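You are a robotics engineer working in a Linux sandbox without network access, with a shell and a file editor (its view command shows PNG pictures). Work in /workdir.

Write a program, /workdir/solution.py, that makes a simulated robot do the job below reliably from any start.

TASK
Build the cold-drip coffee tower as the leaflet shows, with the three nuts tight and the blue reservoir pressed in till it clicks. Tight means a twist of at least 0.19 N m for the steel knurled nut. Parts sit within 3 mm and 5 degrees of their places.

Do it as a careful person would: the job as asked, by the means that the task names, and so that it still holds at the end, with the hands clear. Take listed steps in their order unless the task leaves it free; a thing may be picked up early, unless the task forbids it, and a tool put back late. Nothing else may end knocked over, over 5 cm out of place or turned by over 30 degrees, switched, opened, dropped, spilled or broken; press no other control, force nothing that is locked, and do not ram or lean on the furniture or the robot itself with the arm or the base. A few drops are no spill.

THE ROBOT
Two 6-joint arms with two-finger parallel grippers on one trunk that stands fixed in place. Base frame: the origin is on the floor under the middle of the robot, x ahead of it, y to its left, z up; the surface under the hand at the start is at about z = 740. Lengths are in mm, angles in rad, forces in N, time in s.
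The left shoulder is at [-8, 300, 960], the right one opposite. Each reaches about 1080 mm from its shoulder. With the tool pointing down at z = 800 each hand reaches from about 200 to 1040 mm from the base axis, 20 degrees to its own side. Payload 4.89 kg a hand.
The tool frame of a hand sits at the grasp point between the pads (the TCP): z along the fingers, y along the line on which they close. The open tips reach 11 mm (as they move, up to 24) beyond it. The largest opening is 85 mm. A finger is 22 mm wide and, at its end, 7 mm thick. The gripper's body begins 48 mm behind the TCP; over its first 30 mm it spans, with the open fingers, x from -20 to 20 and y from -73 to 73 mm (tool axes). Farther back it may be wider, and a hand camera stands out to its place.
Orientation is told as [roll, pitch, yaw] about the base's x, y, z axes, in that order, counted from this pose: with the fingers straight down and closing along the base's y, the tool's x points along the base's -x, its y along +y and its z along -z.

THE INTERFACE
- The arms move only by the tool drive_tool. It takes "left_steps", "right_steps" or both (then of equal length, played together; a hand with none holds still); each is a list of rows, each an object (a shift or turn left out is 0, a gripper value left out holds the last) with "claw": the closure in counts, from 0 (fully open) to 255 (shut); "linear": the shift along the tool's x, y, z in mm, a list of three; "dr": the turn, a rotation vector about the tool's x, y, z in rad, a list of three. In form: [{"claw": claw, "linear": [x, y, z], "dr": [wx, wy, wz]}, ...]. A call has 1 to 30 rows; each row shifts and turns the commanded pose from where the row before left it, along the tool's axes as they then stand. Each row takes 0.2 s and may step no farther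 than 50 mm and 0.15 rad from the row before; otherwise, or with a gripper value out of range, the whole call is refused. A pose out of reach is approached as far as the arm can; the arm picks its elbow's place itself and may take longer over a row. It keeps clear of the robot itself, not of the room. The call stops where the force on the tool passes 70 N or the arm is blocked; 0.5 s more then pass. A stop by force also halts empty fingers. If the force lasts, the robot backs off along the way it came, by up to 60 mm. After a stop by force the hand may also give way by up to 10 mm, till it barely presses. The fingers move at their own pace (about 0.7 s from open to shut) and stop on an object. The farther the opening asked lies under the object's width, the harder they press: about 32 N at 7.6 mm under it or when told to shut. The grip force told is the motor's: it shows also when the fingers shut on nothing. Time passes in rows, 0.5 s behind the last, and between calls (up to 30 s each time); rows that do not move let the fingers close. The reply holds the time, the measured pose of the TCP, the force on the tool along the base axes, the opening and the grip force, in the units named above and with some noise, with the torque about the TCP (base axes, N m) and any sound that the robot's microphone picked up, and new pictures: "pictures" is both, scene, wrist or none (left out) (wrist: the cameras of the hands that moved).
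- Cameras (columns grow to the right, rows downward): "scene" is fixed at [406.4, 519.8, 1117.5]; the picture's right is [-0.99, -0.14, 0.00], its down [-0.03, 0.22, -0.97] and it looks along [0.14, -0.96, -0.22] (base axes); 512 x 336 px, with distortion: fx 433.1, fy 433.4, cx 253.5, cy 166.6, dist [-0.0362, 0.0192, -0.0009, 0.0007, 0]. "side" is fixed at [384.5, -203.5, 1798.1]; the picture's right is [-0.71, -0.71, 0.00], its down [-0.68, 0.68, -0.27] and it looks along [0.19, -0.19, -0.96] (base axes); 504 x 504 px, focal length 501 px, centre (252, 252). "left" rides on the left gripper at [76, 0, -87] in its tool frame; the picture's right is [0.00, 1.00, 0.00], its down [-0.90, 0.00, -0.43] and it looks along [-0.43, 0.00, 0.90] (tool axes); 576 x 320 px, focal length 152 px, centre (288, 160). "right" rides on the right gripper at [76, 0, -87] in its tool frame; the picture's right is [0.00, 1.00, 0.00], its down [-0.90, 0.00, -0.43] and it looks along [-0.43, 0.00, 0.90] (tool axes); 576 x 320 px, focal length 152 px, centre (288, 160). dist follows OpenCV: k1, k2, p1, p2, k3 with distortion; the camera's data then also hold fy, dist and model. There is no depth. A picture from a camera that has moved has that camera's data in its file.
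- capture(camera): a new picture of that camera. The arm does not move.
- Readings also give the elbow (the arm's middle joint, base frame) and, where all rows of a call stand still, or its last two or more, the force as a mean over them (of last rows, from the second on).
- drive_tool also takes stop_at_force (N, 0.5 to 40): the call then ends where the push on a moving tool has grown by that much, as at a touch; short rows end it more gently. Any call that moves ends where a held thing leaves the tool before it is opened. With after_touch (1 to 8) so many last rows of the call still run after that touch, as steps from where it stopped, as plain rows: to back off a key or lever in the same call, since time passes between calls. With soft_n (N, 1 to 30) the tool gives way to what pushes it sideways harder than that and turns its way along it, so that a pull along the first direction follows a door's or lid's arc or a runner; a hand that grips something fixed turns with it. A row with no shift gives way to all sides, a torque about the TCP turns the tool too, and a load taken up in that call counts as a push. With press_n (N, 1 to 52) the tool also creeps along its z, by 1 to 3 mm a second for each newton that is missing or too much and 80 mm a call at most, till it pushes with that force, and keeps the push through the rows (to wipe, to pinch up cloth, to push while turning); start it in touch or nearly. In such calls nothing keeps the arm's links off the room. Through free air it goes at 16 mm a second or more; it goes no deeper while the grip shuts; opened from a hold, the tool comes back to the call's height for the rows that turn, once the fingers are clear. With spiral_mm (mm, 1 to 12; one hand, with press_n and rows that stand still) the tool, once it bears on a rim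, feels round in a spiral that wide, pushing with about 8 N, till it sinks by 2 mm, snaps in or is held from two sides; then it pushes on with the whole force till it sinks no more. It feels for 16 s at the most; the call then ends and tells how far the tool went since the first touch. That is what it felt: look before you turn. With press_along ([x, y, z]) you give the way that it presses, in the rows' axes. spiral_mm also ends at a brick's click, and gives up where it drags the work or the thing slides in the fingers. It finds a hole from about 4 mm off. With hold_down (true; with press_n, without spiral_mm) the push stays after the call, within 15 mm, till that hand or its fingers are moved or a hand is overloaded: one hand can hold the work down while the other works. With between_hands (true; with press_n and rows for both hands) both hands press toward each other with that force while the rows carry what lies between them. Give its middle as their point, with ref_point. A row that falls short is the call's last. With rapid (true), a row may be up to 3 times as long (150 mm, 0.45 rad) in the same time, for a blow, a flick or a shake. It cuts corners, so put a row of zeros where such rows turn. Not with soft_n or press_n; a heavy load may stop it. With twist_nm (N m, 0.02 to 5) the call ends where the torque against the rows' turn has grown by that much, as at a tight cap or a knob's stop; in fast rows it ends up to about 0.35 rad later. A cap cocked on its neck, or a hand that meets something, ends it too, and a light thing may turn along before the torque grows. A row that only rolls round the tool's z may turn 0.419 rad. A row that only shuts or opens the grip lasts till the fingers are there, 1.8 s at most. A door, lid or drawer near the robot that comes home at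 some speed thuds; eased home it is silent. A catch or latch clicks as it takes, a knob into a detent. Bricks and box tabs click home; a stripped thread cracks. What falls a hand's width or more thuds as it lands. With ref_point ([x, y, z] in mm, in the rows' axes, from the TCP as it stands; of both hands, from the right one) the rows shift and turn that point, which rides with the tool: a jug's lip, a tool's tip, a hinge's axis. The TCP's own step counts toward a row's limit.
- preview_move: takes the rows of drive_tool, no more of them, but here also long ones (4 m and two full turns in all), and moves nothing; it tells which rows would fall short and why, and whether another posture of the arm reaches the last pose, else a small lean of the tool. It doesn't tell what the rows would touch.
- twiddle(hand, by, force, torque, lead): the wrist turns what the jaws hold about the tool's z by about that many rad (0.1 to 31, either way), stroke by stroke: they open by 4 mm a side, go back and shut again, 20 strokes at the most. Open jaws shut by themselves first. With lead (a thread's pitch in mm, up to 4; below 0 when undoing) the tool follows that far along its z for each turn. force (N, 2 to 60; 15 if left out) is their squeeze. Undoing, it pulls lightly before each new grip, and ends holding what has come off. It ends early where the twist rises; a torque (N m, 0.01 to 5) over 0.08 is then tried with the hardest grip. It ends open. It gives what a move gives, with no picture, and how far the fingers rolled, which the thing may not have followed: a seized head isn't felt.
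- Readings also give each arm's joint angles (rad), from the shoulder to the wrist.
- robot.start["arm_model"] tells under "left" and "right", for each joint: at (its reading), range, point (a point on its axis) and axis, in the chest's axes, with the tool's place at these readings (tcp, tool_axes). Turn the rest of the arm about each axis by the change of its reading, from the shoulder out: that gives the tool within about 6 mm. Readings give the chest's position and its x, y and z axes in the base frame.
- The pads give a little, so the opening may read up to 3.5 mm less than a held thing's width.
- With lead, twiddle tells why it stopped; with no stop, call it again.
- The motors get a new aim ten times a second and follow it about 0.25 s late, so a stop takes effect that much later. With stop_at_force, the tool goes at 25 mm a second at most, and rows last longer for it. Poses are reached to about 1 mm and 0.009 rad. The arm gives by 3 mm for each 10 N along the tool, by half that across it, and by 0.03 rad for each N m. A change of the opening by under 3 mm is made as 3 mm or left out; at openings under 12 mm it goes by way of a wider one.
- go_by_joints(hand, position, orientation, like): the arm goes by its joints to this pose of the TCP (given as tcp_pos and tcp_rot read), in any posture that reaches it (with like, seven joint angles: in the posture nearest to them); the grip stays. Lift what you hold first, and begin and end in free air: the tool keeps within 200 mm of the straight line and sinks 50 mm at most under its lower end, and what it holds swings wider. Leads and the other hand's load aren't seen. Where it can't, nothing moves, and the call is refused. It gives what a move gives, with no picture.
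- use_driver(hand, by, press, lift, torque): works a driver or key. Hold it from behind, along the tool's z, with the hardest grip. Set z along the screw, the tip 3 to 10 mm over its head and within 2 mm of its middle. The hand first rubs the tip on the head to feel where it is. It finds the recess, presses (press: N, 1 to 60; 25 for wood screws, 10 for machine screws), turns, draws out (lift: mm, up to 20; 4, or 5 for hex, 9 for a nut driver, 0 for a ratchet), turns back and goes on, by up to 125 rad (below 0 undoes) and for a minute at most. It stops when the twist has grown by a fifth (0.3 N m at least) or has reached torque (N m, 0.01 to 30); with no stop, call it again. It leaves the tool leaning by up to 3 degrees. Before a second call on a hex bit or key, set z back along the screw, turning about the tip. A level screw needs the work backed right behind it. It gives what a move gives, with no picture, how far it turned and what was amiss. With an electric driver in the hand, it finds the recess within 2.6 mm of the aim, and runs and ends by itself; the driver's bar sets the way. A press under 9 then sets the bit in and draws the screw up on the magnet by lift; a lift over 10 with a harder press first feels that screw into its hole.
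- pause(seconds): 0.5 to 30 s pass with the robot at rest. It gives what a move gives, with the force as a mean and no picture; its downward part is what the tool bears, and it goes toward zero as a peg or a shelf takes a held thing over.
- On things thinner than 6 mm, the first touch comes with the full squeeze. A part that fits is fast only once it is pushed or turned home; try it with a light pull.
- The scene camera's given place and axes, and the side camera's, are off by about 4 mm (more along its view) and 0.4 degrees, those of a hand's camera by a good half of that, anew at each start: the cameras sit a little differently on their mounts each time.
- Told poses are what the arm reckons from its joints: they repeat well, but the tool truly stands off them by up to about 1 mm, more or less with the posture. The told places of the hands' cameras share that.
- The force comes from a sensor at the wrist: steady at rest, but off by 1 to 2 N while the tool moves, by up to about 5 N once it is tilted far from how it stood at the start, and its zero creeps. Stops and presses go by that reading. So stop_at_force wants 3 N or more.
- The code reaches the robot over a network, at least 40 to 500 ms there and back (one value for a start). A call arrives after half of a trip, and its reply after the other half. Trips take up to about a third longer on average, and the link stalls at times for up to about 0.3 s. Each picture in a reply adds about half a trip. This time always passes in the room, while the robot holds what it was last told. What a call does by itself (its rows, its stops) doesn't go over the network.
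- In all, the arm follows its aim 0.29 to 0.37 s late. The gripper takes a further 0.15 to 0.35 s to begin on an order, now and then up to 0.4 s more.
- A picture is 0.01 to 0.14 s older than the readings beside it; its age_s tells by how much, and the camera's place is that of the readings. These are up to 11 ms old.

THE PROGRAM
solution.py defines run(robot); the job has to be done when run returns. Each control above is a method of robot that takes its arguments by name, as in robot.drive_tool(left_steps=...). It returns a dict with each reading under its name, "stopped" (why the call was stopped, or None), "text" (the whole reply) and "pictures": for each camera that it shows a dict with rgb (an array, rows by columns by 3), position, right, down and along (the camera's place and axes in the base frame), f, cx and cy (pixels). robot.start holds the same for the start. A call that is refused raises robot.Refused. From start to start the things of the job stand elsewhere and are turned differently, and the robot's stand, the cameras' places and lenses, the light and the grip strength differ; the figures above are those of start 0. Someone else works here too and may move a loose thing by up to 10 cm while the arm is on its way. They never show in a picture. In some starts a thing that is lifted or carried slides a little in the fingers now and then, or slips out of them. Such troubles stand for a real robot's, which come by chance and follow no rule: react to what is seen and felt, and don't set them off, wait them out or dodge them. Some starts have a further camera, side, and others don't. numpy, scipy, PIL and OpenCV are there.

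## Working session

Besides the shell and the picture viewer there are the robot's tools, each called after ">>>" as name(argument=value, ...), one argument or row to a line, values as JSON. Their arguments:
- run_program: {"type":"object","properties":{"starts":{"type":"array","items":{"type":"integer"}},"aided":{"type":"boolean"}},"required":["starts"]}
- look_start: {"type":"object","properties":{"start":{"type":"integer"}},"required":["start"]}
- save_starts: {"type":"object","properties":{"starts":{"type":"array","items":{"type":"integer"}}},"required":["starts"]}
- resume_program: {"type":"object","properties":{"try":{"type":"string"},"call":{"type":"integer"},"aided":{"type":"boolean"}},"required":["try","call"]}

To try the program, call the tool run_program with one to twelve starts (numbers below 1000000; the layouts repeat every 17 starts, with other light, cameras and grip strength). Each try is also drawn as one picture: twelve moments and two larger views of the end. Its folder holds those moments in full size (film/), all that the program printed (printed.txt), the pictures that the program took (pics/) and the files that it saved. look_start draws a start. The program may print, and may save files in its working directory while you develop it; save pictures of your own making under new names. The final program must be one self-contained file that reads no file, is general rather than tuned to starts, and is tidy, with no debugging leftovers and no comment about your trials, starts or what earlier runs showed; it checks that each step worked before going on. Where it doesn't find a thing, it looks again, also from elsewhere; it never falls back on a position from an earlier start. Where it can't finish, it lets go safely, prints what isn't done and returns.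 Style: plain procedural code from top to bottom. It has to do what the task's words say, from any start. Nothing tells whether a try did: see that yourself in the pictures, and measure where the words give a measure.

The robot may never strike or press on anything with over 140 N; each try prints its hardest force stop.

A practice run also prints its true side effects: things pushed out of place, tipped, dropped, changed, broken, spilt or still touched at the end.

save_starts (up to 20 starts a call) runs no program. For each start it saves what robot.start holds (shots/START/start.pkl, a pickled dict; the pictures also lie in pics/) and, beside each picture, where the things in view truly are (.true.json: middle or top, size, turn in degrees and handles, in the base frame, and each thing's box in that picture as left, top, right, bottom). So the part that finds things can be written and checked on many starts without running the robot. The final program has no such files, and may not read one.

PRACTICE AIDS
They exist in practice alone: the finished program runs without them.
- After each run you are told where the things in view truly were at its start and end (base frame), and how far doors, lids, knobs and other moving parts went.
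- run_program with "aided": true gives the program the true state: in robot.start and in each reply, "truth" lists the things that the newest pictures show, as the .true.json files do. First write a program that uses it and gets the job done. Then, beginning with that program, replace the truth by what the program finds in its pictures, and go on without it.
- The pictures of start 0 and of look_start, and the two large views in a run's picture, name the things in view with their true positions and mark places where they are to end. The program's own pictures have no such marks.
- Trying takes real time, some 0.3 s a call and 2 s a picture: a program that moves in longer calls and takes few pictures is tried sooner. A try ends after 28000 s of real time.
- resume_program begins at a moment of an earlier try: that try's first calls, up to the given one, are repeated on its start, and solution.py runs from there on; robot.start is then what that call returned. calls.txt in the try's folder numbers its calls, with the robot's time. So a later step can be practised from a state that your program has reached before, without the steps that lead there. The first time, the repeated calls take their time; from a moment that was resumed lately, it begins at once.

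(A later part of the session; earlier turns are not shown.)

```bash
cd /workdir && ls && wc -l src/*.py && cat mk && cat lg && cat rp.py
```

```text
__pycache__
ba.pkl
ba.py
base.py
cal.py
col.py
cols.pkl
data
dev_geo.py
dev_hooks.py
dev_main.py
dev_peek.py
dev_prev.py
dev_track.py
dims.py
dims2.py
e1.py
e2.py
e3.py
e4.py
e5.py
e6.py
e7.py
ed.py
fake.py
fing.pkl
fing.py
fitcol.py
geo.py
kin.py
label.py
labels.pkl
lg
lib.py
mk
par.sh
pics
plotc.py
rp.py
runs
sc.py
shots
showf.py
solution.py
src
src_016
start0
tfake.py
tfind.py
tinh.py
tmap.py
tmc.py
tmc2.py
tnb.py
towers.pkl
towers.py
tplan.py
tr.py
tseat.py
tsim.py
tst.py
v
viz.py
    87 src/00_head.py
   131 src/05_parts.py
   129 src/10_arm.py
    82 src/20_move.py
    66 src/25_route.py
   172 src/30_see.py
   293 src/35_find.py
    95 src/40_world.py
   186 src/45_look.py
   128 src/50_plan.py
   169 src/55_choose.py
   295 src/60_act.py
   186 src/70_run.py
  2019 total
#!/bin/bash
# usage: ./mk [dev_main.py] -> solution.py (with dev lines); ./mk final -> clean
cd /workdir; cat src/*.py dev_hooks.py > lib.py
if [ "$1" = final ]; then cat src/*.py | grep -v '  # dev$' > solution.py
elif [ -n "$1" ]; then cat lib.py "$1" > solution.py; else cp lib.py solution.py; fi
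python3 -m py_compile solution.py
#!/bin/bash
# lg run from to [width] -> compact log of steps; V=1 keeps the feel lines
awk -v a=$2 -v b=$3 'BEGIN{s=-1} /^== step/{s=$3} s>=a&&s<=b' runs/$1/log.txt | { [ -n "$V" ] && cat || grep -v '^  feel'; } | sed 's/stopped in row/S/; s/(right hand)//; s/; the commanded.*//; s/  */ /g; s/\[ /[/g; s/ \]/]/g; s/\.\]/]/g; s/-0\. /0 /g; s/\([0-9]\)\. /\1 /g; s/\b0\./\./g; s/ poke //; s/in hand/ih/; s/ down /d/;s/confirm/cf/;s/tower/tw/' | tr '\n' ';' | sed 's/== step/\n#/g; s/; pic / p/g' | cut -c1-${4:-1500}; echo
from viz import *
def load(run,n):
    d=pickle.load(open(f'/workdir/runs/{run}/p{n:03d}.pkl','rb'));j=d['state']
    j['held']=j['things'][d['held']] if d['held'] is not None else None
    if j['held']: j['held']['pose']=d['tool']@j['held']['in_tool']
    d['view']=L.view_of(j,d['pic'],d['gap']);d['job']=j
    return d
def crop(view,things,box=(168,60,408,260),k=2.6,gain=1.5,screens=True):
    x0,y0,x1,y1=box;im=cv2.convertScaleAbs(cv2.resize(view['rgb'][y0:y1,x0:x1,::-1].copy(),None,fx=k,fy=k,interpolation=cv2.INTER_CUBIC),alpha=gain)
    for t in things:
        P=L.outline(t['kind'],t['pose'],view['pose'][:3,3])[0];P=P[L.in_sight(view,P,L.solids_for([o for o in things if o is not t]))]
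        for q in (L.project(view,P)-[x0,y0]+.5)*k-.5: cv2.circle(im,(int(q[0]*8),int(q[1]*8)),6,(0,255,0),-1,cv2.LINE_AA,3)
    return im
def show(run,ns,cols=2,**k):
    ims=[]
    for n in ns:
        d=load(run,n);ims.append(crop(d['view'],[t for t in d['job']['things']],**k));cv2.putText(ims[-1],str(n),(3,14),0,.5,(255,255,0),1)
    sheet(ims,cols)
if __name__=='__main__': show(sys.argv[1],list(map(int,sys.argv[2:])))
```

```bash
cd /workdir && cat src/00_head.py src/05_parts.py src/10_arm.py src/20_move.py
```

```text
"""Builds the cold-drip coffee tower with the right arm, guided by its wrist camera and force sensor."""
from functools import lru_cache
from itertools import product

import cv2
import numpy as np
from scipy.ndimage import gaussian_filter, map_coordinates
from scipy.optimize import least_squares
from scipy.sparse.csgraph import dijkstra
from scipy.spatial import ConvexHull
from scipy.spatial.transform import Rotation

UP = np.array([0.0, 0.0, 1.0])
TABLE = 740.0
POINTING_DOWN = np.diag([-1.0, 1.0, -1.0])


class Trouble(Exception):
    """A step did not work out."""


# ---------------------------------------------------------------- frames

def frame(position=(0, 0, 0), axes=None):
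    result = np.eye(4)
    result[:3, 3] = position
    if axes is not None:
        result[:3, :3] = axes
    return result


def turn(vector):
    return Rotation.from_rotvec(vector).as_matrix()


def turn_vector(axes):
    return Rotation.from_matrix(axes).as_rotvec()


def unit(vector):
    return vector / np.maximum(np.linalg.norm(vector, axis=-1, keepdims=True), 1e-9)


def carry(pose, points):
    """Takes points from a pose's own frame to the outer frame."""
    return np.asarray(points, float) @ pose[:3, :3].T + pose[:3, 3]


def shifted(pose, shift):
    return frame(pose[:3, 3] + shift, pose[:3, :3])


def spun(pose, degrees):
    """The pose turned about its own z."""
    return pose @ frame(axes=turn(np.radians(degrees) * UP))


def tool_axes(yaw, lean):
    """Fingers down and turned by yaw; a positive lean (degrees) lowers the camera's side."""
    return turn(np.radians(yaw) * UP) @ turn([0, -np.radians(lean), 0]) @ POINTING_DOWN


def axes_along(axis):
    """The least turn that takes z to this axis."""
    cross = np.cross(UP, unit(axis))
    if np.linalg.norm(cross) < 1e-6:
        return np.eye(3) if axis[2] > 0 else np.diag([1.0, -1.0, -1.0])
    return turn(unit(cross) * np.arctan2(np.linalg.norm(cross), unit(axis)[2]))


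def between(start, end, share):
    return frame(start[:3, 3] + share * (end[:3, 3] - start[:3, 3]),
                 start[:3, :3] @ turn(share * turn_vector(start[:3, :3].T @ end[:3, :3])))


def apart(one, other):
    """Distance in mm and angle in rad between two poses."""
    return np.linalg.norm(one[:3, 3] - other[:3, 3]), np.linalg.norm(turn_vector(one[:3, :3].T @ other[:3, :3]))


def line(start, end, step=12.0, angle=0.08):
    """Poses along the straight way from start to end, without the start."""
    distance, rotation = apart(start, end)
    count = int(np.ceil(max(distance / step, rotation / angle, 1e-6)))
    return [between(start, end, (k + 1) / count) for k in range(count)]


# ---------------------------------------------------------------- the kit

# Turned parts, the right way up: their steps (radius, from, to) and the mouths of their bores (radius, height).
STEPS = {
    "carafe": [(28, 0, 72)],
    "sleeve": [(8, 0, 84)],
    "cylinder": [(11.5, 0, 16), (25, 16, 62)],
    "filter": [(20.3, 0, 6), (2.7, 6, 25), (5.8, 25, 35)],
    "spreader": [(20, 0, 6.5), (26, 6.5, 18)],
    "nut": [(7.5, 0, 9), (12.3, 9, 19)],
    "dripper": [(2.3, 0, 11), (10.5, 11, 24), (17, 24, 41.5)],
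    "reservoir": [(8, 0, 12), (28, 12, 78)],
    "cover": [(22, 0, 6.5), (29, 6.5, 12), (8.8, 12, 27.5)]}
MOUTHS = {"sleeve": [(5.0, 0), (5.0, 84)], "spreader": [(20.7, 18)], "nut": [(3.8, 0), (3.8, 19)], "dripper": [(8.6, 41.5)],
          "reservoir": [(25, 78)]}
CYLINDER_BORE = 22.0
SPIGOTS = {"cylinder": 16, "dripper": 24, "reservoir": 12}
ROD_CIRCLE, ROD_TOP, BASE_TOP = 56.0, 226.5, 20.2
ARMS = [spun(frame(), angle) @ frame([ROD_CIRCLE, 0, 0]) for angle in (0, 120, 240)]
BAR_HOLES = [frame([x, 0, 0]) for x in (-85, 0, 85)]
RACK_PEGS = [frame([x, y, 0]) for x in (-47, 0, 47) for y in (-27.5, 27.5)]
KIT = ["bar", "rack", "carafe", "cylinder", "filter", "spreader", "dripper", "reservoir", "cover"] \
    + 6 * ["sleeve"] + 2 * ["plate"] + 3 * ["nut"]


def block(pose, half_sizes):
    return {"round": False, "pose": pose, "half": np.array(half_sizes, float)}


def drum(pose, radius, low, high, bore=-np.inf):
    return {"round": True, "pose": pose @ frame([0, 0, (low + high) / 2]), "bore": bore,
            "half": np.array([radius, radius, (high - low) / 2])}


SOLIDS = {kind: [drum(frame(), *step) for step in steps] for kind, steps in STEPS.items()}
SOLIDS["plate"] = [drum(frame(), 31.3, 0, 12)] + [drum(arm, 13.4, 0, 12) for arm in ARMS] \
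    + [block(arm @ frame([-16, 0, 6]), (16, 13.4, 6)) for arm in ARMS]
SOLIDS["tower"] = [drum(frame(), 74.9, 0, BASE_TOP)] + [drum(arm, 4, BASE_TOP, ROD_TOP) for arm in ARMS]
SOLIDS["bar"] = [block(frame([0, 0, 13]), (112.5, 24, 13))]
SOLIDS["rack"] = [block(frame([0, 0, 6]), (62.3, 42.3, 6))]
HOLES = {kind: [(frame([0, 0, height]), radius) for radius, height in MOUTHS.get(kind, [])] for kind in SOLIDS}
HOLES["plate"] = [(shifted(place, height * UP), radius) for height in (0, 12)
                  for place, radius in [(frame(), 12.7)] + [(arm, 4.7) for arm in ARMS]]
HOLES["tower"] = [(frame(BASE_TOP * UP), 29.3)]
HOLES["bar"] = [(shifted(hole, 26 * UP), radius) for hole, radius in zip(BAR_HOLES, (12.5, 8.8, 12.5))]


def solids_at(kind, pose):
    return [dict(solid, pose=pose @ solid["pose"]) for solid in SOLIDS[kind]]


def distance_to(solid, points):
    local = np.abs((points - solid["pose"][:3, 3]) @ solid["pose"][:3, :3])
    if solid["round"]:
        radial = np.hypot(local[..., 0], local[..., 1])
        over = np.stack([np.maximum(radial - solid["half"][1], solid["bore"] - radial), local[..., 2] - solid["half"][2]], -1)
    else:
        over = local - solid["half"]
    return np.linalg.norm(np.maximum(over, 0), axis=-1) + np.minimum(over.max(-1), 0)


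def first_hit(solid, eye, points, grown=0.0):
    """At which share of the way from the eye to each point the solid begins; infinite where it is missed."""
    axes, half = solid["pose"][:3, :3], solid["half"] + grown
    start, way = (eye - solid["pose"][:3, 3]) @ axes, (points - eye) @ axes + 1e-9
    near, far = (-np.sign(way) * half - start) / way, (np.sign(way) * half - start) / way
    if solid["round"]:
        square = (way[..., :2] ** 2).sum(-1)
        middle = -(way[..., :2] @ start[:2]) / square
        spread = middle ** 2 - (start[:2] @ start[:2] - half[0] ** 2) / square
        spread = np.where(spread > 0, np.sqrt(np.abs(spread)), -1.0)
        near[..., :2], far[..., :2] = (middle - spread)[..., None], (middle + spread)[..., None]
    near, far = near.max(-1), far.min(-1)
    return np.where((near < far) & (far > 0), near, np.inf)


def ring(radius, spacing=3.0):
    """Unit vectors round a circle of this radius."""
    angles = np.linspace(0, 2 * np.pi, int(np.clip(2 * np.pi * radius / spacing, 12, 72)), endpoint=False)
    return np.c_[np.cos(angles), np.sin(angles), 0 * angles]


def creases(kind):
    """Points on the sharp edges of a kind of thing, each with the edge's direction and the way out of the thing."""
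    rows = []
    for solid in SOLIDS[kind]:
        length, width, height = solid["half"]
        if solid["round"]:
            out = ring(length)
            rim = out * length
        else:
            sides = [([x, sign * width, 0], [0, sign, 0]) for sign in (-1, 1) for x in np.arange(2 - length, length, 4)] \
                + [([sign * length, y, 0], [sign, 0, 0]) for sign in (-1, 1) for y in np.arange(2 - width, width, 4)]
            rim, out = np.array(sides, float).transpose(1, 0, 2)
        for sign in (-1, 1):
            beside = carry(solid["pose"], rim + 0.5 * out + sign * (height - 0.5) * UP)
            bare = np.min([distance_to(other, beside) for other in SOLIDS[kind]], 0) > 0.1
            ways = out @ solid["pose"][:3, :3].T
            rows.append(np.stack([carry(solid["pose"], rim + sign * height * UP), np.cross(UP, ways), ways], 1)[bare])
    for place, radius in HOLES[kind]:
        out = ring(radius, 2.0)
        rows.append(np.stack([place[:3, 3] + radius * out, np.cross(UP, out), -out], 1))
    return np.concatenate(rows)


CREASES = {kind: creases(kind) for kind in SOLIDS}


def outline(kind, pose, eye):
    """The edge points of a thing that face the eye, with their directions and ways out."""
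    rows, local_eye = [CREASES[kind]], carry(np.linalg.inv(pose), eye)
    for solid in SOLIDS[kind]:
        radius, _, height = solid["half"]
        toward = (local_eye - solid["pose"][:3, 3]) * [1, 1, 0]
        share = radius / max(np.linalg.norm(toward), 1e-6)
        if solid["round"] and share < 0.9 and kind != "plate":
            levels = np.linspace(1.5 - height, height - 1.5, int(min(2 * height / 3 + 1, 36)))[:, None]
            for sign in (-1, 1):
                out = share * unit(toward) + sign * np.sqrt(1 - share ** 2) * np.cross(UP, unit(toward))
                points = solid["pose"][:3, 3] + radius * out + levels * UP
                rows.append(np.stack([points, 0 * points + UP, 0 * points + out], 1))
    rows = np.concatenate(rows)
    seen = np.min([first_hit(solid, local_eye, rows[:, 0], -0.25) for solid in SOLIDS[kind]], 0) >= 1
    for place, radius in HOLES[kind] if kind == "plate" else ():
        rim = rows[:, 0] - place[:3, 3]
        far_face = rim + (local_eye - rows[:, 0]) * 12 / max(abs(local_eye[2] - place[2, 3]), 12)
        seen |= (np.linalg.norm(rim, axis=1) < radius + 0.1) & (np.linalg.norm(far_face[:, :2], axis=1) < radius - 0.5)
    rows = rows[seen] @ pose[:3, :3].T
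    return rows[:, 0] + pose[:3, 3], rows[:, 1], rows[:, 2]


# ---------------------------------------------------------------- the arm's shape and reach

SHOULDER = np.array([60.0, -420.0, 960.0])
UPPER_ARM, FOREARM, WRIST_SIDE, WRIST_LINK, HAND = 425.0, 392.0, 134.0, 100.0, 242.0
JOINT_LOW = np.array([-2.6, -1.5, 0.3, -1.05, 0.25, -2.98])
JOINT_HIGH = np.array([1.5, 1.85, 2.72, 4.6, 2.53, 2.98])


def joints_for(poses):
    """The right arm's six joint angles for each tool pose; NaN where it is out of reach."""
    poses = np.reshape(poses, (-1, 4, 4))
    x, z = poses[:, :3, 0], poses[:, :3, 2]
    wrist = poses[:, :3, 3] - HAND * z - SHOULDER
    with np.errstate(invalid="ignore"):
        pan = np.arctan2(wrist[:, 1], wrist[:, 0]) - np.arcsin(WRIST_SIDE / np.hypot(wrist[:, 0], wrist[:, 1]))
        out = np.stack([np.cos(pan), np.sin(pan), 0 * pan], 1)
        side = np.cross(UP, out)
        link = unit(np.cross(z, side))
        end = wrist - WRIST_LINK * link
        reach, height = (end * out).sum(1), end[:, 2]
        elbow = np.arccos((reach ** 2 + height ** 2 - UPPER_ARM ** 2 - FOREARM ** 2) / (2 * UPPER_ARM * FOREARM))
        lift = np.arctan2(reach, height) - np.arctan2(FOREARM * np.sin(elbow), UPPER_ARM + FOREARM * np.cos(elbow))
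        pitch = lift + elbow - np.arctan2(-link[:, 2], (link * out).sum(1))
        swing = np.arccos((z * side).sum(1))
        roll = np.arctan2((x * np.cross(link, z)).sum(1), -(x * link).sum(1))
        joints = np.stack([pan, lift, elbow, pitch, swing, roll], 1)
        good = ((joints >= JOINT_LOW) & (joints <= JOINT_HIGH)).all(1) & ((wrist * out).sum(1) > 90) & (reach > 60)
    joints[~good] = np.nan
    return joints


def arm_points(joints):
    """Elbow, forearm's end, the wrist's two bends, the arm's sideways axis and the tool poses for rows of angles."""
    pan, lift, elbow, pitch, swing, roll = np.reshape(joints, (-1, 6)).T[:, :, None]
    out = np.concatenate([np.cos(pan), np.sin(pan), 0 * pan], 1)
    side = np.cross(UP, out)
    bend = SHOULDER + 7 * side + UPPER_ARM * (np.sin(lift) * out + np.cos(lift) * UP)
    end = bend + FOREARM * (np.sin(lift + elbow) * out + np.cos(lift + elbow) * UP)
    link = np.cos(lift + elbow - pitch) * out - np.sin(lift + elbow - pitch) * UP
    knuckle = end + (WRIST_SIDE - 7) * side
    wrist = knuckle + WRIST_LINK * link
    z = np.sin(swing) * np.cross(side, link) + np.cos(swing) * side
    x = -np.cos(roll) * link + np.sin(roll) * np.cross(link, z)
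    poses = np.tile(np.eye(4), (len(x), 1, 1))
    poses[:, :3] = np.stack([x, np.cross(z, x), z, wrist + HAND * z], 2)
    return bend, end, knuckle, wrist, side, poses


def arm_balls(joints):
    """Balls (x, y, z, radius) that cover the arm's links with a margin."""
    bend, end, knuckle, wrist, side, poses = arm_points(joints)
    link, z = unit(wrist - knuckle), poses[:, :3, 2]
    rods = [(bend, bend + 140 * side, 72, 3), (bend, end, 52, 12), (end - 20 * side, knuckle, 52, 6),
            (knuckle - 10 * link, wrist + 10 * link, 52, 5), (wrist - 20 * z, wrist + 60 * z, 48, 4)]
    balls = [np.c_[a + share * (b - a), np.full(len(a), radius)]
             for a, b, radius, count in rods for share in np.linspace(0, 1, count)]
    return np.stack(balls, 1)


def finger_tip(opening):
    """How far the finger tips reach beyond the TCP."""
    return np.sqrt(57.15 ** 2 - (opening / 2 - 5.5) ** 2) - 32.9


def box_balls(low, high, radius, step):
    """Balls along the faces of a box, inside it."""
    ticks = [np.linspace(a + radius, b - radius, int(np.ceil(max(b - a - 2 * radius, 0) / step)) + 1)
             for a, b in zip(low, high)]
    grid = np.stack(np.meshgrid(*ticks, indexing="ij"), -1).reshape(-1, 3)
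    grid = grid[((grid == grid.min(0)) | (grid == grid.max(0))).any(1)]
    return np.c_[grid, np.full(len(grid), radius)]


def link_balls(start, end, half_width):
    """Balls for a flat finger link that runs between two (y, z) points."""
    count = int(np.hypot(*np.subtract(end, start)) / 6) + 2
    return np.array([[x, y, z, 7.0] for y, z in np.linspace(start, end, count) for x in (6 - half_width, half_width - 6)])


@lru_cache(maxsize=64)
def hand_balls(opening):
    """Balls that cover the gripper and its camera, in the tool frame."""
    pad, tip = opening / 2, finger_tip(opening)
    crank = 0.8 * (1 - opening / 85) - 0.12
    knuckle, heel = (pad + 7.7, tip - 47), (pad + 28, tip - 53)
    crank_end = (31 + 32 * np.cos(crank), -86 + 32 * np.sin(crank))
    finger = np.concatenate([
        box_balls((-11, pad, tip - 37.5), (11, pad + 7.4, tip), 1.0, 5.5),
        box_balls((-8, pad + 7.5, tip - 44), (8, pad + 13.5, tip - 7.5), 3.0, 6),
        link_balls(knuckle, heel, 14), link_balls(heel, crank_end, 14), link_balls(crank_end, (31, -86), 8),
        link_balls(knuckle, (13.2, -80), 17), link_balls((13.2, -72), (13.2, -80), 20),
        link_balls((0, -56), (15, -56), 12), link_balls((15, -56), (36, -85), 12)])
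    camera = box_balls((-15, -15, -15), (15, 15, 15), 4.0, 8)
    camera[:, :3] = camera[:, :3] @ turn([0, -0.444, 0]).T + [82.5, 0, -101]
    ring = [[31 * np.cos(a), 31 * np.sin(a), z, 9.0] for a in np.linspace(0, 2 * np.pi, 20, False) for z in (-110, -122)]
    trunk = [[0, 0, z, 41.0] for z in (-142, -155, -170)] + [[0, 0, -69, 20.0], [0, 0, -90, 27.0], [0, 0, -115, 36.0]]
    stalk = [[x, 0, -147 + 0.47 * x, 8.0] for x in (42, 50, 58, 66)]
    return np.concatenate([finger, finger * [1, -1, 1, 1], camera, ring, trunk, stalk,
                           box_balls((-55, -18, -126), (-29, 18, -86), 3.0, 7)])


def clearance(poses, balls, solids, enough=25.0):
    """For each tool pose, the least room between the solids and the arm with these balls on its tool."""
    poses = np.reshape(poses, (-1, 4, 4))
    joints = joints_for(poses)
    good = ~np.isnan(joints[:, 0])
    result = np.full(len(poses), -99.0)
    if not good.any():
        return result
    poses = poses[good]
    hand = balls[:, :3] @ poses[:, :3, :3].transpose(0, 2, 1) + poses[:, None, :3, 3]
    arm = arm_balls(joints[good])
    radii = np.tile(np.r_[balls[:, 3], arm[0, :, 3]], len(poses))
    centres = np.concatenate([hand, arm[..., :3]], 1).reshape(-1, 3)
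    lows, highs = (np.ascontiguousarray(centres.T + sign * (radii + enough), np.float32) for sign in (-1, 1))
    lowest_corner, highest_corner = lows.min(1), highs.max(1)
    gaps = np.full(len(radii), enough)
    for solid in solids:
        extent = np.abs(solid["pose"][:3, :3]) @ solid["half"]
        low, high = solid["pose"][:3, 3] - extent, solid["pose"][:3, 3] + extent
        if (low < highest_corner).all() and (high > lowest_corner).all():
            near = np.nonzero(((lows < np.float32(high)[:, None]) & (highs > np.float32(low)[:, None])).all(0))[0]
            if len(near):
                gaps[near] = np.minimum(gaps[near], distance_to(solid, centres[near]) - radii[near])
    room = gaps.reshape(len(poses), -1).min(1)
    result[good] = room
    return result


# ---------------------------------------------------------------- moving

def tool_pose(reply, hand="right"):
    return frame(reply[hand + "_tcp_pos"],
                 Rotation.from_euler("xyz", reply[hand + "_tcp_rot"]).as_matrix() @ POINTING_DOWN)


def here(job):
    return tool_pose(job["reply"])


def force(job):
    return np.array(job["reply"].get("right_mean force", job["reply"]["right_force"]), float)


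def gap(job):
    return job["reply"]["right_finger_gap"]


def claw_for(opening):
    return int(np.clip(round(255 * (1 - opening / 85)), 0, 255))


def rows_through(start, poses):
    rows = []
    for pose in poses:
        step = np.linalg.inv(start) @ pose
        rows.append({"linear": step[:3, 3].tolist(), "dr": turn_vector(step[:3, :3]).tolist()})
        start = pose
    return rows


def drive(job, rows, **options):
    """Plays rows on the right arm and tells why it was stopped, if it was.

    The commanded pose is never told, so it is reckoned along, and drawn toward the measured one the farther it goes."""
    for first in range(0, len(rows), 30):
        job["reply"] = job["robot"].drive_tool(right_steps=rows[first:first + 30], **options)
        job["heard"] += str(job["reply"].get("heard", ""))
        aims = [job["aim"]]
        for row in rows[first:first + 30]:
            aims.append(aims[-1] @ frame(row.get("linear", (0, 0, 0)), turn(row.get("dr", (0, 0, 0)))))
        if job["reply"]["stopped"]:
            way = [pose for start, end in zip(aims, aims[1:]) for pose in [start] + line(start, end, 0.3, 0.01)]
            aims.append(min(way, key=lambda pose: np.dot(apart(pose, here(job)), [1, 100])))
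        gone, off = np.dot(apart(aims[0], aims[-1]), [1, 100]), np.dot(apart(aims[-1], here(job)), [1, 100])
        job["aim"] = between(aims[-1], here(job), 1.0 if off > 3 else min(0.3 * (gone > 0.01) + gone / 200, 0.8))
        if job["reply"]["stopped"]:
            break
    return job["reply"]["stopped"]


def follow(job, poses, rest=0, **options):
    """Goes through the poses in free air."""
    stopped = drive(job, rows_through(job["aim"], poses) + [{}] * rest, **options)
    if stopped:
        raise Trouble(stopped)


def move(job, goal, step=45.0, rest=0, **options):
    follow(job, line(job["aim"], goal, step, 0.14), rest, **options)


def nudged(job, shift):
    return shifted(job["aim"], shift)


def set_opening(job, opening):
    drive(job, [{"claw": claw_for(opening)}])


def joint_line(start, end):
    """Poses, a row apart, along which all joints turn evenly from start to end."""
    first, last = joints_for([start, end])
    if np.isnan(first + last).any():
        return None
    fine = arm_points(np.linspace(first, last, 21))[-1]
    steps = np.array([apart(a, b) for a, b in zip(fine, fine[1:])])
    count = int(np.ceil(20 * max((steps / [42, 0.135]).max(), 1e-6)))
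    return list(arm_points(np.linspace(first, last, count + 1))[-1][1:-1]) + [end]
```

```bash
cd /workdir && cat src/25_route.py src/30_see.py src/40_world.py
```

```text
def finely(start, poses):
    """The same way with poses close enough together for a check of clearance."""
    return [between(a, b, share) for a, b in zip([start] + poses, poses) for share in (1 / 3, 2 / 3, 1)]


def find_route(start, goal, balls, solids, room=12.0):
    """The shortest clear way over a net of stopovers; its links are checked only when they are wanted."""
    end_rooms = np.minimum(clearance([start, goal], balls, solids, room) - 0.5, room)
    stops = [shifted(end, height * UP - back * end[:3, 2]) for end in (start, goal)
             for height, back in ((30, 0), (70, 0), (0, 50), (130, 0), (70, 70), (220, 0), (320, 0))]
    random = np.random.default_rng(0)
    for count in (12, 60, 200):
        for _ in range(count):
            middle = between(start, goal, random.uniform(0, 1))
            axes = middle[:3, :3] @ turn(random.normal(0, 0.35, 3))
            stops.append(frame(middle[:3, 3] + random.normal([0, 40, 130], 80),
                               axes if random.uniform() < 0.6 else tool_axes(random.uniform(-120, 120), 0)))
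        nodes = [start, goal] + [pose for pose, free in zip(stops, clearance(stops, balls, solids)) if free > room + 2]
        angles, places = joints_for(nodes), np.array(nodes)[:, :3, 3]
        if np.isnan(angles).any():
            return None
        cost = np.linalg.norm(places[:, None] - places, axis=2) + 150 * np.abs(angles[:, None] - angles).max(2) + 30
        links = {}
        for _ in range(3 * count + 40):
            before = dijkstra(cost, indices=0, return_predecessors=True)[1]
            if before[1] < 0:
                break
            chain = [1]
            while chain[0] != 0:
                chain.insert(0, before[chain[0]])
            for a, b in zip(chain, chain[1:]):
                if (a, b) not in links:
                    way = joint_line(nodes[a], nodes[b])
                    fine = finely(nodes[a], way)
                    wanted = np.full(len(fine), room)
                    for end in {a, b} & {0, 1}:
                        away = np.array([np.dot(apart(pose, nodes[end]), [1, 100]) for pose in fine])
                        wanted = np.minimum(wanted, end_rooms[end] + 0.15 * np.maximum(away - 10, 0))
                    if (clearance(fine, balls, solids, room + 1) < wanted).any():
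                        cost[a, b] = cost[b, a] = 0
                        break
                    links[a, b] = way
            else:
                return [links[link] for link in zip(chain, chain[1:])]
    return None


def way_up(pose, balls, solids):
    """The pose straight above this one where there first is room; the pose itself if rising does not help."""
    column = [shifted(pose, height * UP) for height in range(0, 300, 10)]
    rooms = clearance(column, balls, solids, 13)
    top = np.argmax(rooms > 12)
    return column[top] if top and rooms[:top + 1].min() > min(rooms[0], 3) - 1.5 else pose


def travel(job, goal, rest=0, opening=None):
    """Goes to the goal round everything that is known to stand in the way."""
    if opening is not None:
        set_opening(job, opening)
    balls, solids = carried_balls(job), solids_of(job)
    start, end = way_up(job["aim"], balls, solids), way_up(goal, balls, solids)
    legs = find_route(start, end, balls, solids)
    if legs is None:
        raise Trouble("no clear way")
    legs = [line(job["aim"], start, 20)] * (start is not job["aim"]) + legs + [line(end, goal, 15)] * (end is not goal)
    follow(job, [pose for leg in legs for pose in leg + leg[-1:]][:-1], rest)
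# ---------------------------------------------------------------- pictures

CAMERA = frame([75.75, 0, -87.1], np.array([[0, -0.9029, -0.4298], [1, 0, 0], [0, -0.4298, 0.9029]]))
# Edges of one open finger in the tool frame; they show how the camera really sits on its mount.
FINGER_EDGES = np.array([
    [-10.98, 42.63, 5.12, -10.99, 42.6, -23.32], [7.56, 42.63, 10.5, -2.41, 42.55, 10.51],
    [9.55, 14.59, -48.52, 9.45, 9.29, -48.47], [13.56, 30.9, -47.43, 13.54, 21.9, -57.98],
    [17.61, 30.31, -66.42, 16.98, 39.16, -56.14], [-11.13, 61.29, -42.07, -13.68, 61.04, -56.12],
    [11.62, 70.99, -64.24, 11.81, 73.43, -43.65], [7.02, 66.78, -33.76, 6.81, 62.68, -32.06],
    [7.02, 55.71, -21.23, 6.78, 55.9, -12.2]]).reshape(-1, 2, 3)
BLUR_BIAS = 0.35  # pixels by which blur may make a thing look wider or slimmer all round


def project(view, points):
    """Columns and rows of points in a view; points behind the camera land far outside."""
    local = (points - view["pose"][:3, 3]) @ view["pose"][:3, :3]
    return np.where(local[..., 2:] > 5, view["f"] * local[..., :2] / np.maximum(local[..., 2:], 5), 1e4) + view["middle"]


def sample(image, pixels, how=cv2.INTER_LINEAR):
    """The image at these (column, row) places; zero outside."""
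    flat = pixels.reshape(-1, 2).astype(np.float32)
    padded = np.resize(flat, ((len(flat) // 256 + 1) * 256, 2)).reshape(-1, 256, 2)
    values = cv2.remap(image, padded, None, how).reshape((-1,) + image.shape[2:])
    return values[:len(flat)].reshape(pixels.shape[:-1] + image.shape[2:])


def lens_of(picture):
    return {"f": picture["f"], "middle": np.array([picture["cx"], picture["cy"]]) - 0.5}


def find_mount(pictures):
    """The camera's true pose on the tool, from where the open fingers show in its pictures."""
    grey = gaussian_filter(np.mean([picture["rgb"].mean(2) for picture in pictures], 0), 0.7)
    ends = np.concatenate([FINGER_EDGES, (FINGER_EDGES * [1, -1, 1])[:, ::-1]])
    points = ends[:, :1] + np.linspace(0, 1, 7)[:, None] * (ends[:, 1:] - ends[:, :1])

    def mount(error):
        return frame(CAMERA[:3, 3] + error[:3], CAMERA[:3, :3] @ turn(error[3:6] / 1000))

    def expected(error):
        pixels = project(dict(lens_of(pictures[0]), pose=mount(error)), points)
        return pixels, unit(pixels[:, -1:] - pixels[:, :1])[..., ::-1] * [-1, 1]

    def misfit(error, found):
        pixels, normals = expected(error)
        return np.r_[(((found - pixels) * normals).sum(-1) - error[6]).ravel() / 0.25, error / [2, 2, 2, 3, 3, 3, 0.3]]

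    error = np.zeros(7)
    for reach in (12, 4, 2):
        pixels, normals = expected(error)
        offsets = np.arange(-reach, reach + 0.01, 0.1)
        across = pixels[:, :, None] + normals[:, :, None] * offsets[:, None]
        rise = np.gradient(map_coordinates(grey, [across[..., 1], across[..., 0]], mode="nearest"), axis=-1)
        found = pixels + normals * offsets[rise.argmax(-1)][..., None]
        error = least_squares(misfit, error, loss="soft_l1", args=(found,)).x
    return mount(error)


def make_view(picture, mount, opening):
    """A picture with the camera's true pose and a mask of what the gripper leaves open."""
    told = frame(picture["position"], np.stack([picture["right"], picture["down"], picture["along"]], 1))
    view = dict(lens_of(picture), pose=mount, rgb=cv2.GaussianBlur(picture["rgb"].astype(np.float32), (0, 0), 0.6))
    view["open"] = np.zeros(picture["rgb"].shape[:2], np.uint8)
    view["open"][3:-3, 3:-3] = 1
    balls = hand_balls(round(min(opening, 85)))
    depths = (balls[:, :3] - mount[:3, 3]) @ mount[:3, 2]
    for pixel, radius, depth in zip(project(view, balls[:, :3]), balls[:, 3], depths):
        if depth > radius + 12:
            size = view["f"] * (radius + 3) / depth
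            cv2.circle(view["open"], tuple(np.round(pixel).astype(int).tolist()), int(size + 1), 0, -1)
    view["free"] = view["open"]
    view["pose"] = told @ np.linalg.inv(CAMERA) @ mount
    return view


def in_sight(view, points, screens):
    """Which points the view shows, past the gripper and these solids."""
    shown = sample(view["open"], project(view, points), cv2.INTER_NEAREST) > 0
    if shown.any():
        eye, middle = view["pose"][:3, 3], points[shown].mean(0)
        size = np.linalg.norm(points[shown] - middle, axis=1).max()
        for solid in screens:
            toward = solid["pose"][:3, 3] - eye
            foot = np.clip(toward @ (middle - eye) / np.sum((middle - eye) ** 2), 0, 1) * (middle - eye)
            if np.linalg.norm(toward - foot) < size + np.linalg.norm(solid["half"]):
                shown &= first_hit(solid, eye, points, -0.3) >= 1
    return shown


def edges_across(view, pixels, normals, reach):
    """Offsets (in pixels) and strengths of the edges met along the normals; a change of hue outweighs a shadow."""
    offsets = np.arange(-reach - 1, reach + 1.01, 0.5)
    colours = sample(view["rgb"], pixels[:, None] + offsets[:, None] * normals[:, None], cv2.INTER_CUBIC)
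    change, level = colours[:, 2:] - colours[:, :-2], colours[:, 1:-1] + 4
    brighter = (change * unit(level)).sum(-1)
    size = np.sqrt(np.maximum(16 * (change ** 2).sum(-1) - 15 * brighter ** 2, 0))
    before, peak, after = size[:, :-2], size[:, 1:-1], size[:, 2:]
    found = (peak > before) & (peak >= after)
    nudge = np.where(found, 0.25 * (before - after) / np.minimum(before + after - 2 * peak, -1e-6), 0)
    contrast = peak / (np.linalg.norm(level[:, 1:-1], axis=-1) + 40)
    return offsets[2:-2] + nudge, found * contrast ** 2 / (contrast ** 2 + 0.07 ** 2)


def border_across(view, material, pixels, normals, reach):
    """Where, along outward normals, a material ends, judged by how much of it lies on them."""
    across = pixels[:, None] + np.arange(0.5 - reach, reach)[:, None] * normals[:, None]
    free = sample(view["free"], across, cv2.INTER_NEAREST)
    filled = np.minimum(1.5 * sample(view["shows"][material], across), 1)
    return ((filled - 0.5) * free).sum(1, keepdims=True), free.mean(1, keepdims=True) ** 4


def on_silhouette(kind, pose, eye, points, ways):
    """For edge points, the points just beside them as the eye sees it, and whether those are off the thing."""
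    beside = points + 3.0 * unit(ways - unit(points - eye) * (ways * unit(points - eye)).sum(1, keepdims=True))
    return beside, np.isinf(np.min([first_hit(solid, eye, beside, 1.5) for solid in solids_at(kind, pose)], 0))


def evidence_for(views, members, screens, reach, material):
    """For the members' edge points in all views: the edges found near them and how a shift or turn would move them."""
    rows = []
    for view, (kind, pose) in product(views, members):
        eye = view["pose"][:3, 3]
        points, directions, ways = outline(kind, pose, eye)
        shown = in_sight(view, points, screens)
        if material:
            shown &= on_silhouette(kind, pose, eye, points, ways)[1]
        if shown.sum() >= 8:
            points = points[shown]
            pixels = project(view, points)
            normals = unit(project(view, points + 0.1 * directions[shown]) - pixels)[:, ::-1] * [-1, 1]
            pull = np.einsum("nij,nj->ni", project(view, points[:, None] + 0.1 * np.eye(3)) - pixels[:, None], normals) / 0.1
            sign = np.where((pull * ways[shown]).sum(1, keepdims=True) < 0, -1, 1)
            normals, pull = sign * normals, sign * pull
            found = border_across(view, material, pixels, normals, reach) if material \
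                else edges_across(view, pixels, normals, reach)
            rows.append(found + (np.c_[pull, np.cross(points - middle_of(*members[0]), pull)],))
    return [np.concatenate(column) for column in zip(*rows)]


def fit(views, kind, pose, freedom, screens=(), reaches=(5, 3, 2), material=None, company=()):
    """Moves a thing till its edges lie on those in the pictures, and tells how well they do, from 0 to 1.

    Each row of freedom is a shift and a turn by which the thing may well be off. With a material, its patches
    are matched instead, which is rougher but works from farther off. Things in its company move with it."""
    score, total, start = 0.0, np.zeros(len(freedom) + 1), np.linalg.inv(pose)
    for reach in reaches:
        others = [(thing["kind"], pose @ start @ thing["pose"]) for thing in company]
        own = [solid for member in [(kind, pose)] + others for solid in solids_at(*member)] if company else []
        evidence = evidence_for(views, [(kind, pose)] + others, list(screens) + own, reach, material)
        if not evidence:
            return pose, 0.0
        offsets, strengths, pulls = evidence
        pulls, step = np.c_[pulls @ freedom.T, np.full(len(pulls), BLUR_BIAS)], np.zeros(len(total))
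        offsets = offsets - BLUR_BIAS * total[-1]
        for width in [reach] if material else np.geomspace(reach / 2, max(reach / 5, 0.5), 6):
            weights = strengths * np.exp(-0.5 * ((offsets - (pulls @ step)[:, None]) / width) ** 2)
            weights /= weights.sum(1, keepdims=True) + 0.3
            trust = (4.0 if material else 0.25) / width ** 2
            step = np.linalg.solve(trust * pulls.T * weights.sum(1) @ pulls + np.eye(len(step)),
                                   trust * pulls.T @ (weights * offsets).sum(1) - total)
        total += step
        motion, middle = step[:-1] @ freedom, middle_of(kind, pose)
        pose = frame(middle + motion[:3], turn(motion[3:])) @ shifted(pose, -middle)
        score = (strengths * np.exp(-0.5 * ((offsets - (pulls @ step)[:, None]) / 0.6) ** 2)).max(1).mean()
    return pose, score


SLIDING = np.diag([5.0, 5, 0, 0, 0, 0.1])[[0, 1, 5]]
TUMBLING = np.diag([5.0, 5, 5, 0.15, 0.15, 0.15])




# ---------------------------------------------------------------- what stands where

SAFE_HEIGHT = TABLE + 112
ROBOT_BODY = [block(frame([0, 0, 400]), (180, 600, 400)), block(frame([0, 0, 950]), (190, 250, 200))]


def built(job):
    """The base and what has been fitted to it, in that order."""
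    return [thing for thing in job["things"] if thing.get("placed")]


def loose_things(job):
    return [thing for thing in others(job["things"], [job["held"]]) if not thing.get("placed")]


def loose_parts(job):
    return [thing for thing in loose_things(job) if thing["kind"] not in FURNITURE]


def missing(job):
    kinds = list(KIT)
    for thing in job["things"][1:]:
        kinds.remove(thing["kind"])
    return kinds


def others(things, without):
    return [thing for thing in things if not any(thing is other for other in without)]


def forget(job, things):
    job["things"] = others(job["things"], things)


def bench_top(foot):
    return block(frame(foot + [150, 0, -100]), (510, 900, 100))


def room_solids(foot):
    """The walls, the leaflet, the next kit with its tall axle, and the robot's body."""
    leaflet = frame(foot + [LEAFLET_FOOT, -170, 0], turn([0, 0.465, 0])) @ frame([22, 0, 155])
    return ROBOT_BODY + [block(frame(foot + [0, WALL - 100, 260]), (2000, 100, 1000)),
                         block(frame(foot + [500, 0, 260]), (100, 2000, 1000)), block(leaflet, (22, 215, 160)),
                         block(shifted(leaflet, [0, 570, 0]), (22, 215, 160)), drum(frame(foot + [212, 159, 0]), 16, 0, 155)] \
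        + [block(frame(foot + [NEIGHBOUR[0] + 260, NEIGHBOUR[1] + 300 + back, 0]), (260, 300, height))
           for back, height in ((0, 45), (60, 100), (140, 170))]


def surroundings(job, without=(), tight=False):
    """The solids round some things: those that may be passed closely, and those that are given more room."""
    firm, loose = [bench_top(job["home"])], room_solids(job["home"])
    for thing in others(job["things"], without):
        if thing.get("placed") and thing["kind"] == "cylinder":
            firm.append(drum(thing["pose"], *STEPS["cylinder"][1], bore=CYLINDER_BORE))
        else:
            (firm if tight or thing.get("placed") or thing["kind"] in ("plate", "bar") else loose).extend(solids_for([thing]))
    return firm, loose


def solids_of(job):
    """What is kept clear of on the way: the room, the tower, and all the space that loose things may fill."""
    return room_solids(job["home"]) + [bench_top(job["home"] + (SAFE_HEIGHT - 14 - TABLE) * UP)] + solids_for(built(job))


def screens_of(job, thing):
    """What may hide a thing from the camera; the filter shows through the cylinder."""
    return solids_for(other for other in others(job["things"], [thing])
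                      if (thing["kind"], other["kind"]) != ("filter", "cylinder") or not other.get("placed"))


def skin_points(kind):
    if kind not in STEPS:
        return CREASES[kind][::2, 0]
    return np.concatenate([radius * ring(radius, 9) + z * UP for radius, low, high in STEPS[kind]
                           for z in np.linspace(low, high, int((high - low) / 12) + 2)])


def loaded_balls(opening, kind=None, pose_in_tool=None):
    """Balls that cover the hand and what it holds."""
    if kind is None:
        return hand_balls(round(opening))
    points = carry(pose_in_tool, skin_points(kind))
    return np.concatenate([hand_balls(round(opening)), np.c_[points, np.ones(len(points))]])


def carried_balls(job):
    held = job["held"]
    return loaded_balls(min(gap(job), 85), *([held["kind"], held["in_tool"]] if held else []))


def rise_to_safety(tool, balls):
    """How far the tool has to rise till all of it is above the loose things."""
    return max(SAFE_HEIGHT - (carry(tool, balls[:, :3])[:, 2] - balls[:, 3]).min(), 0)
```

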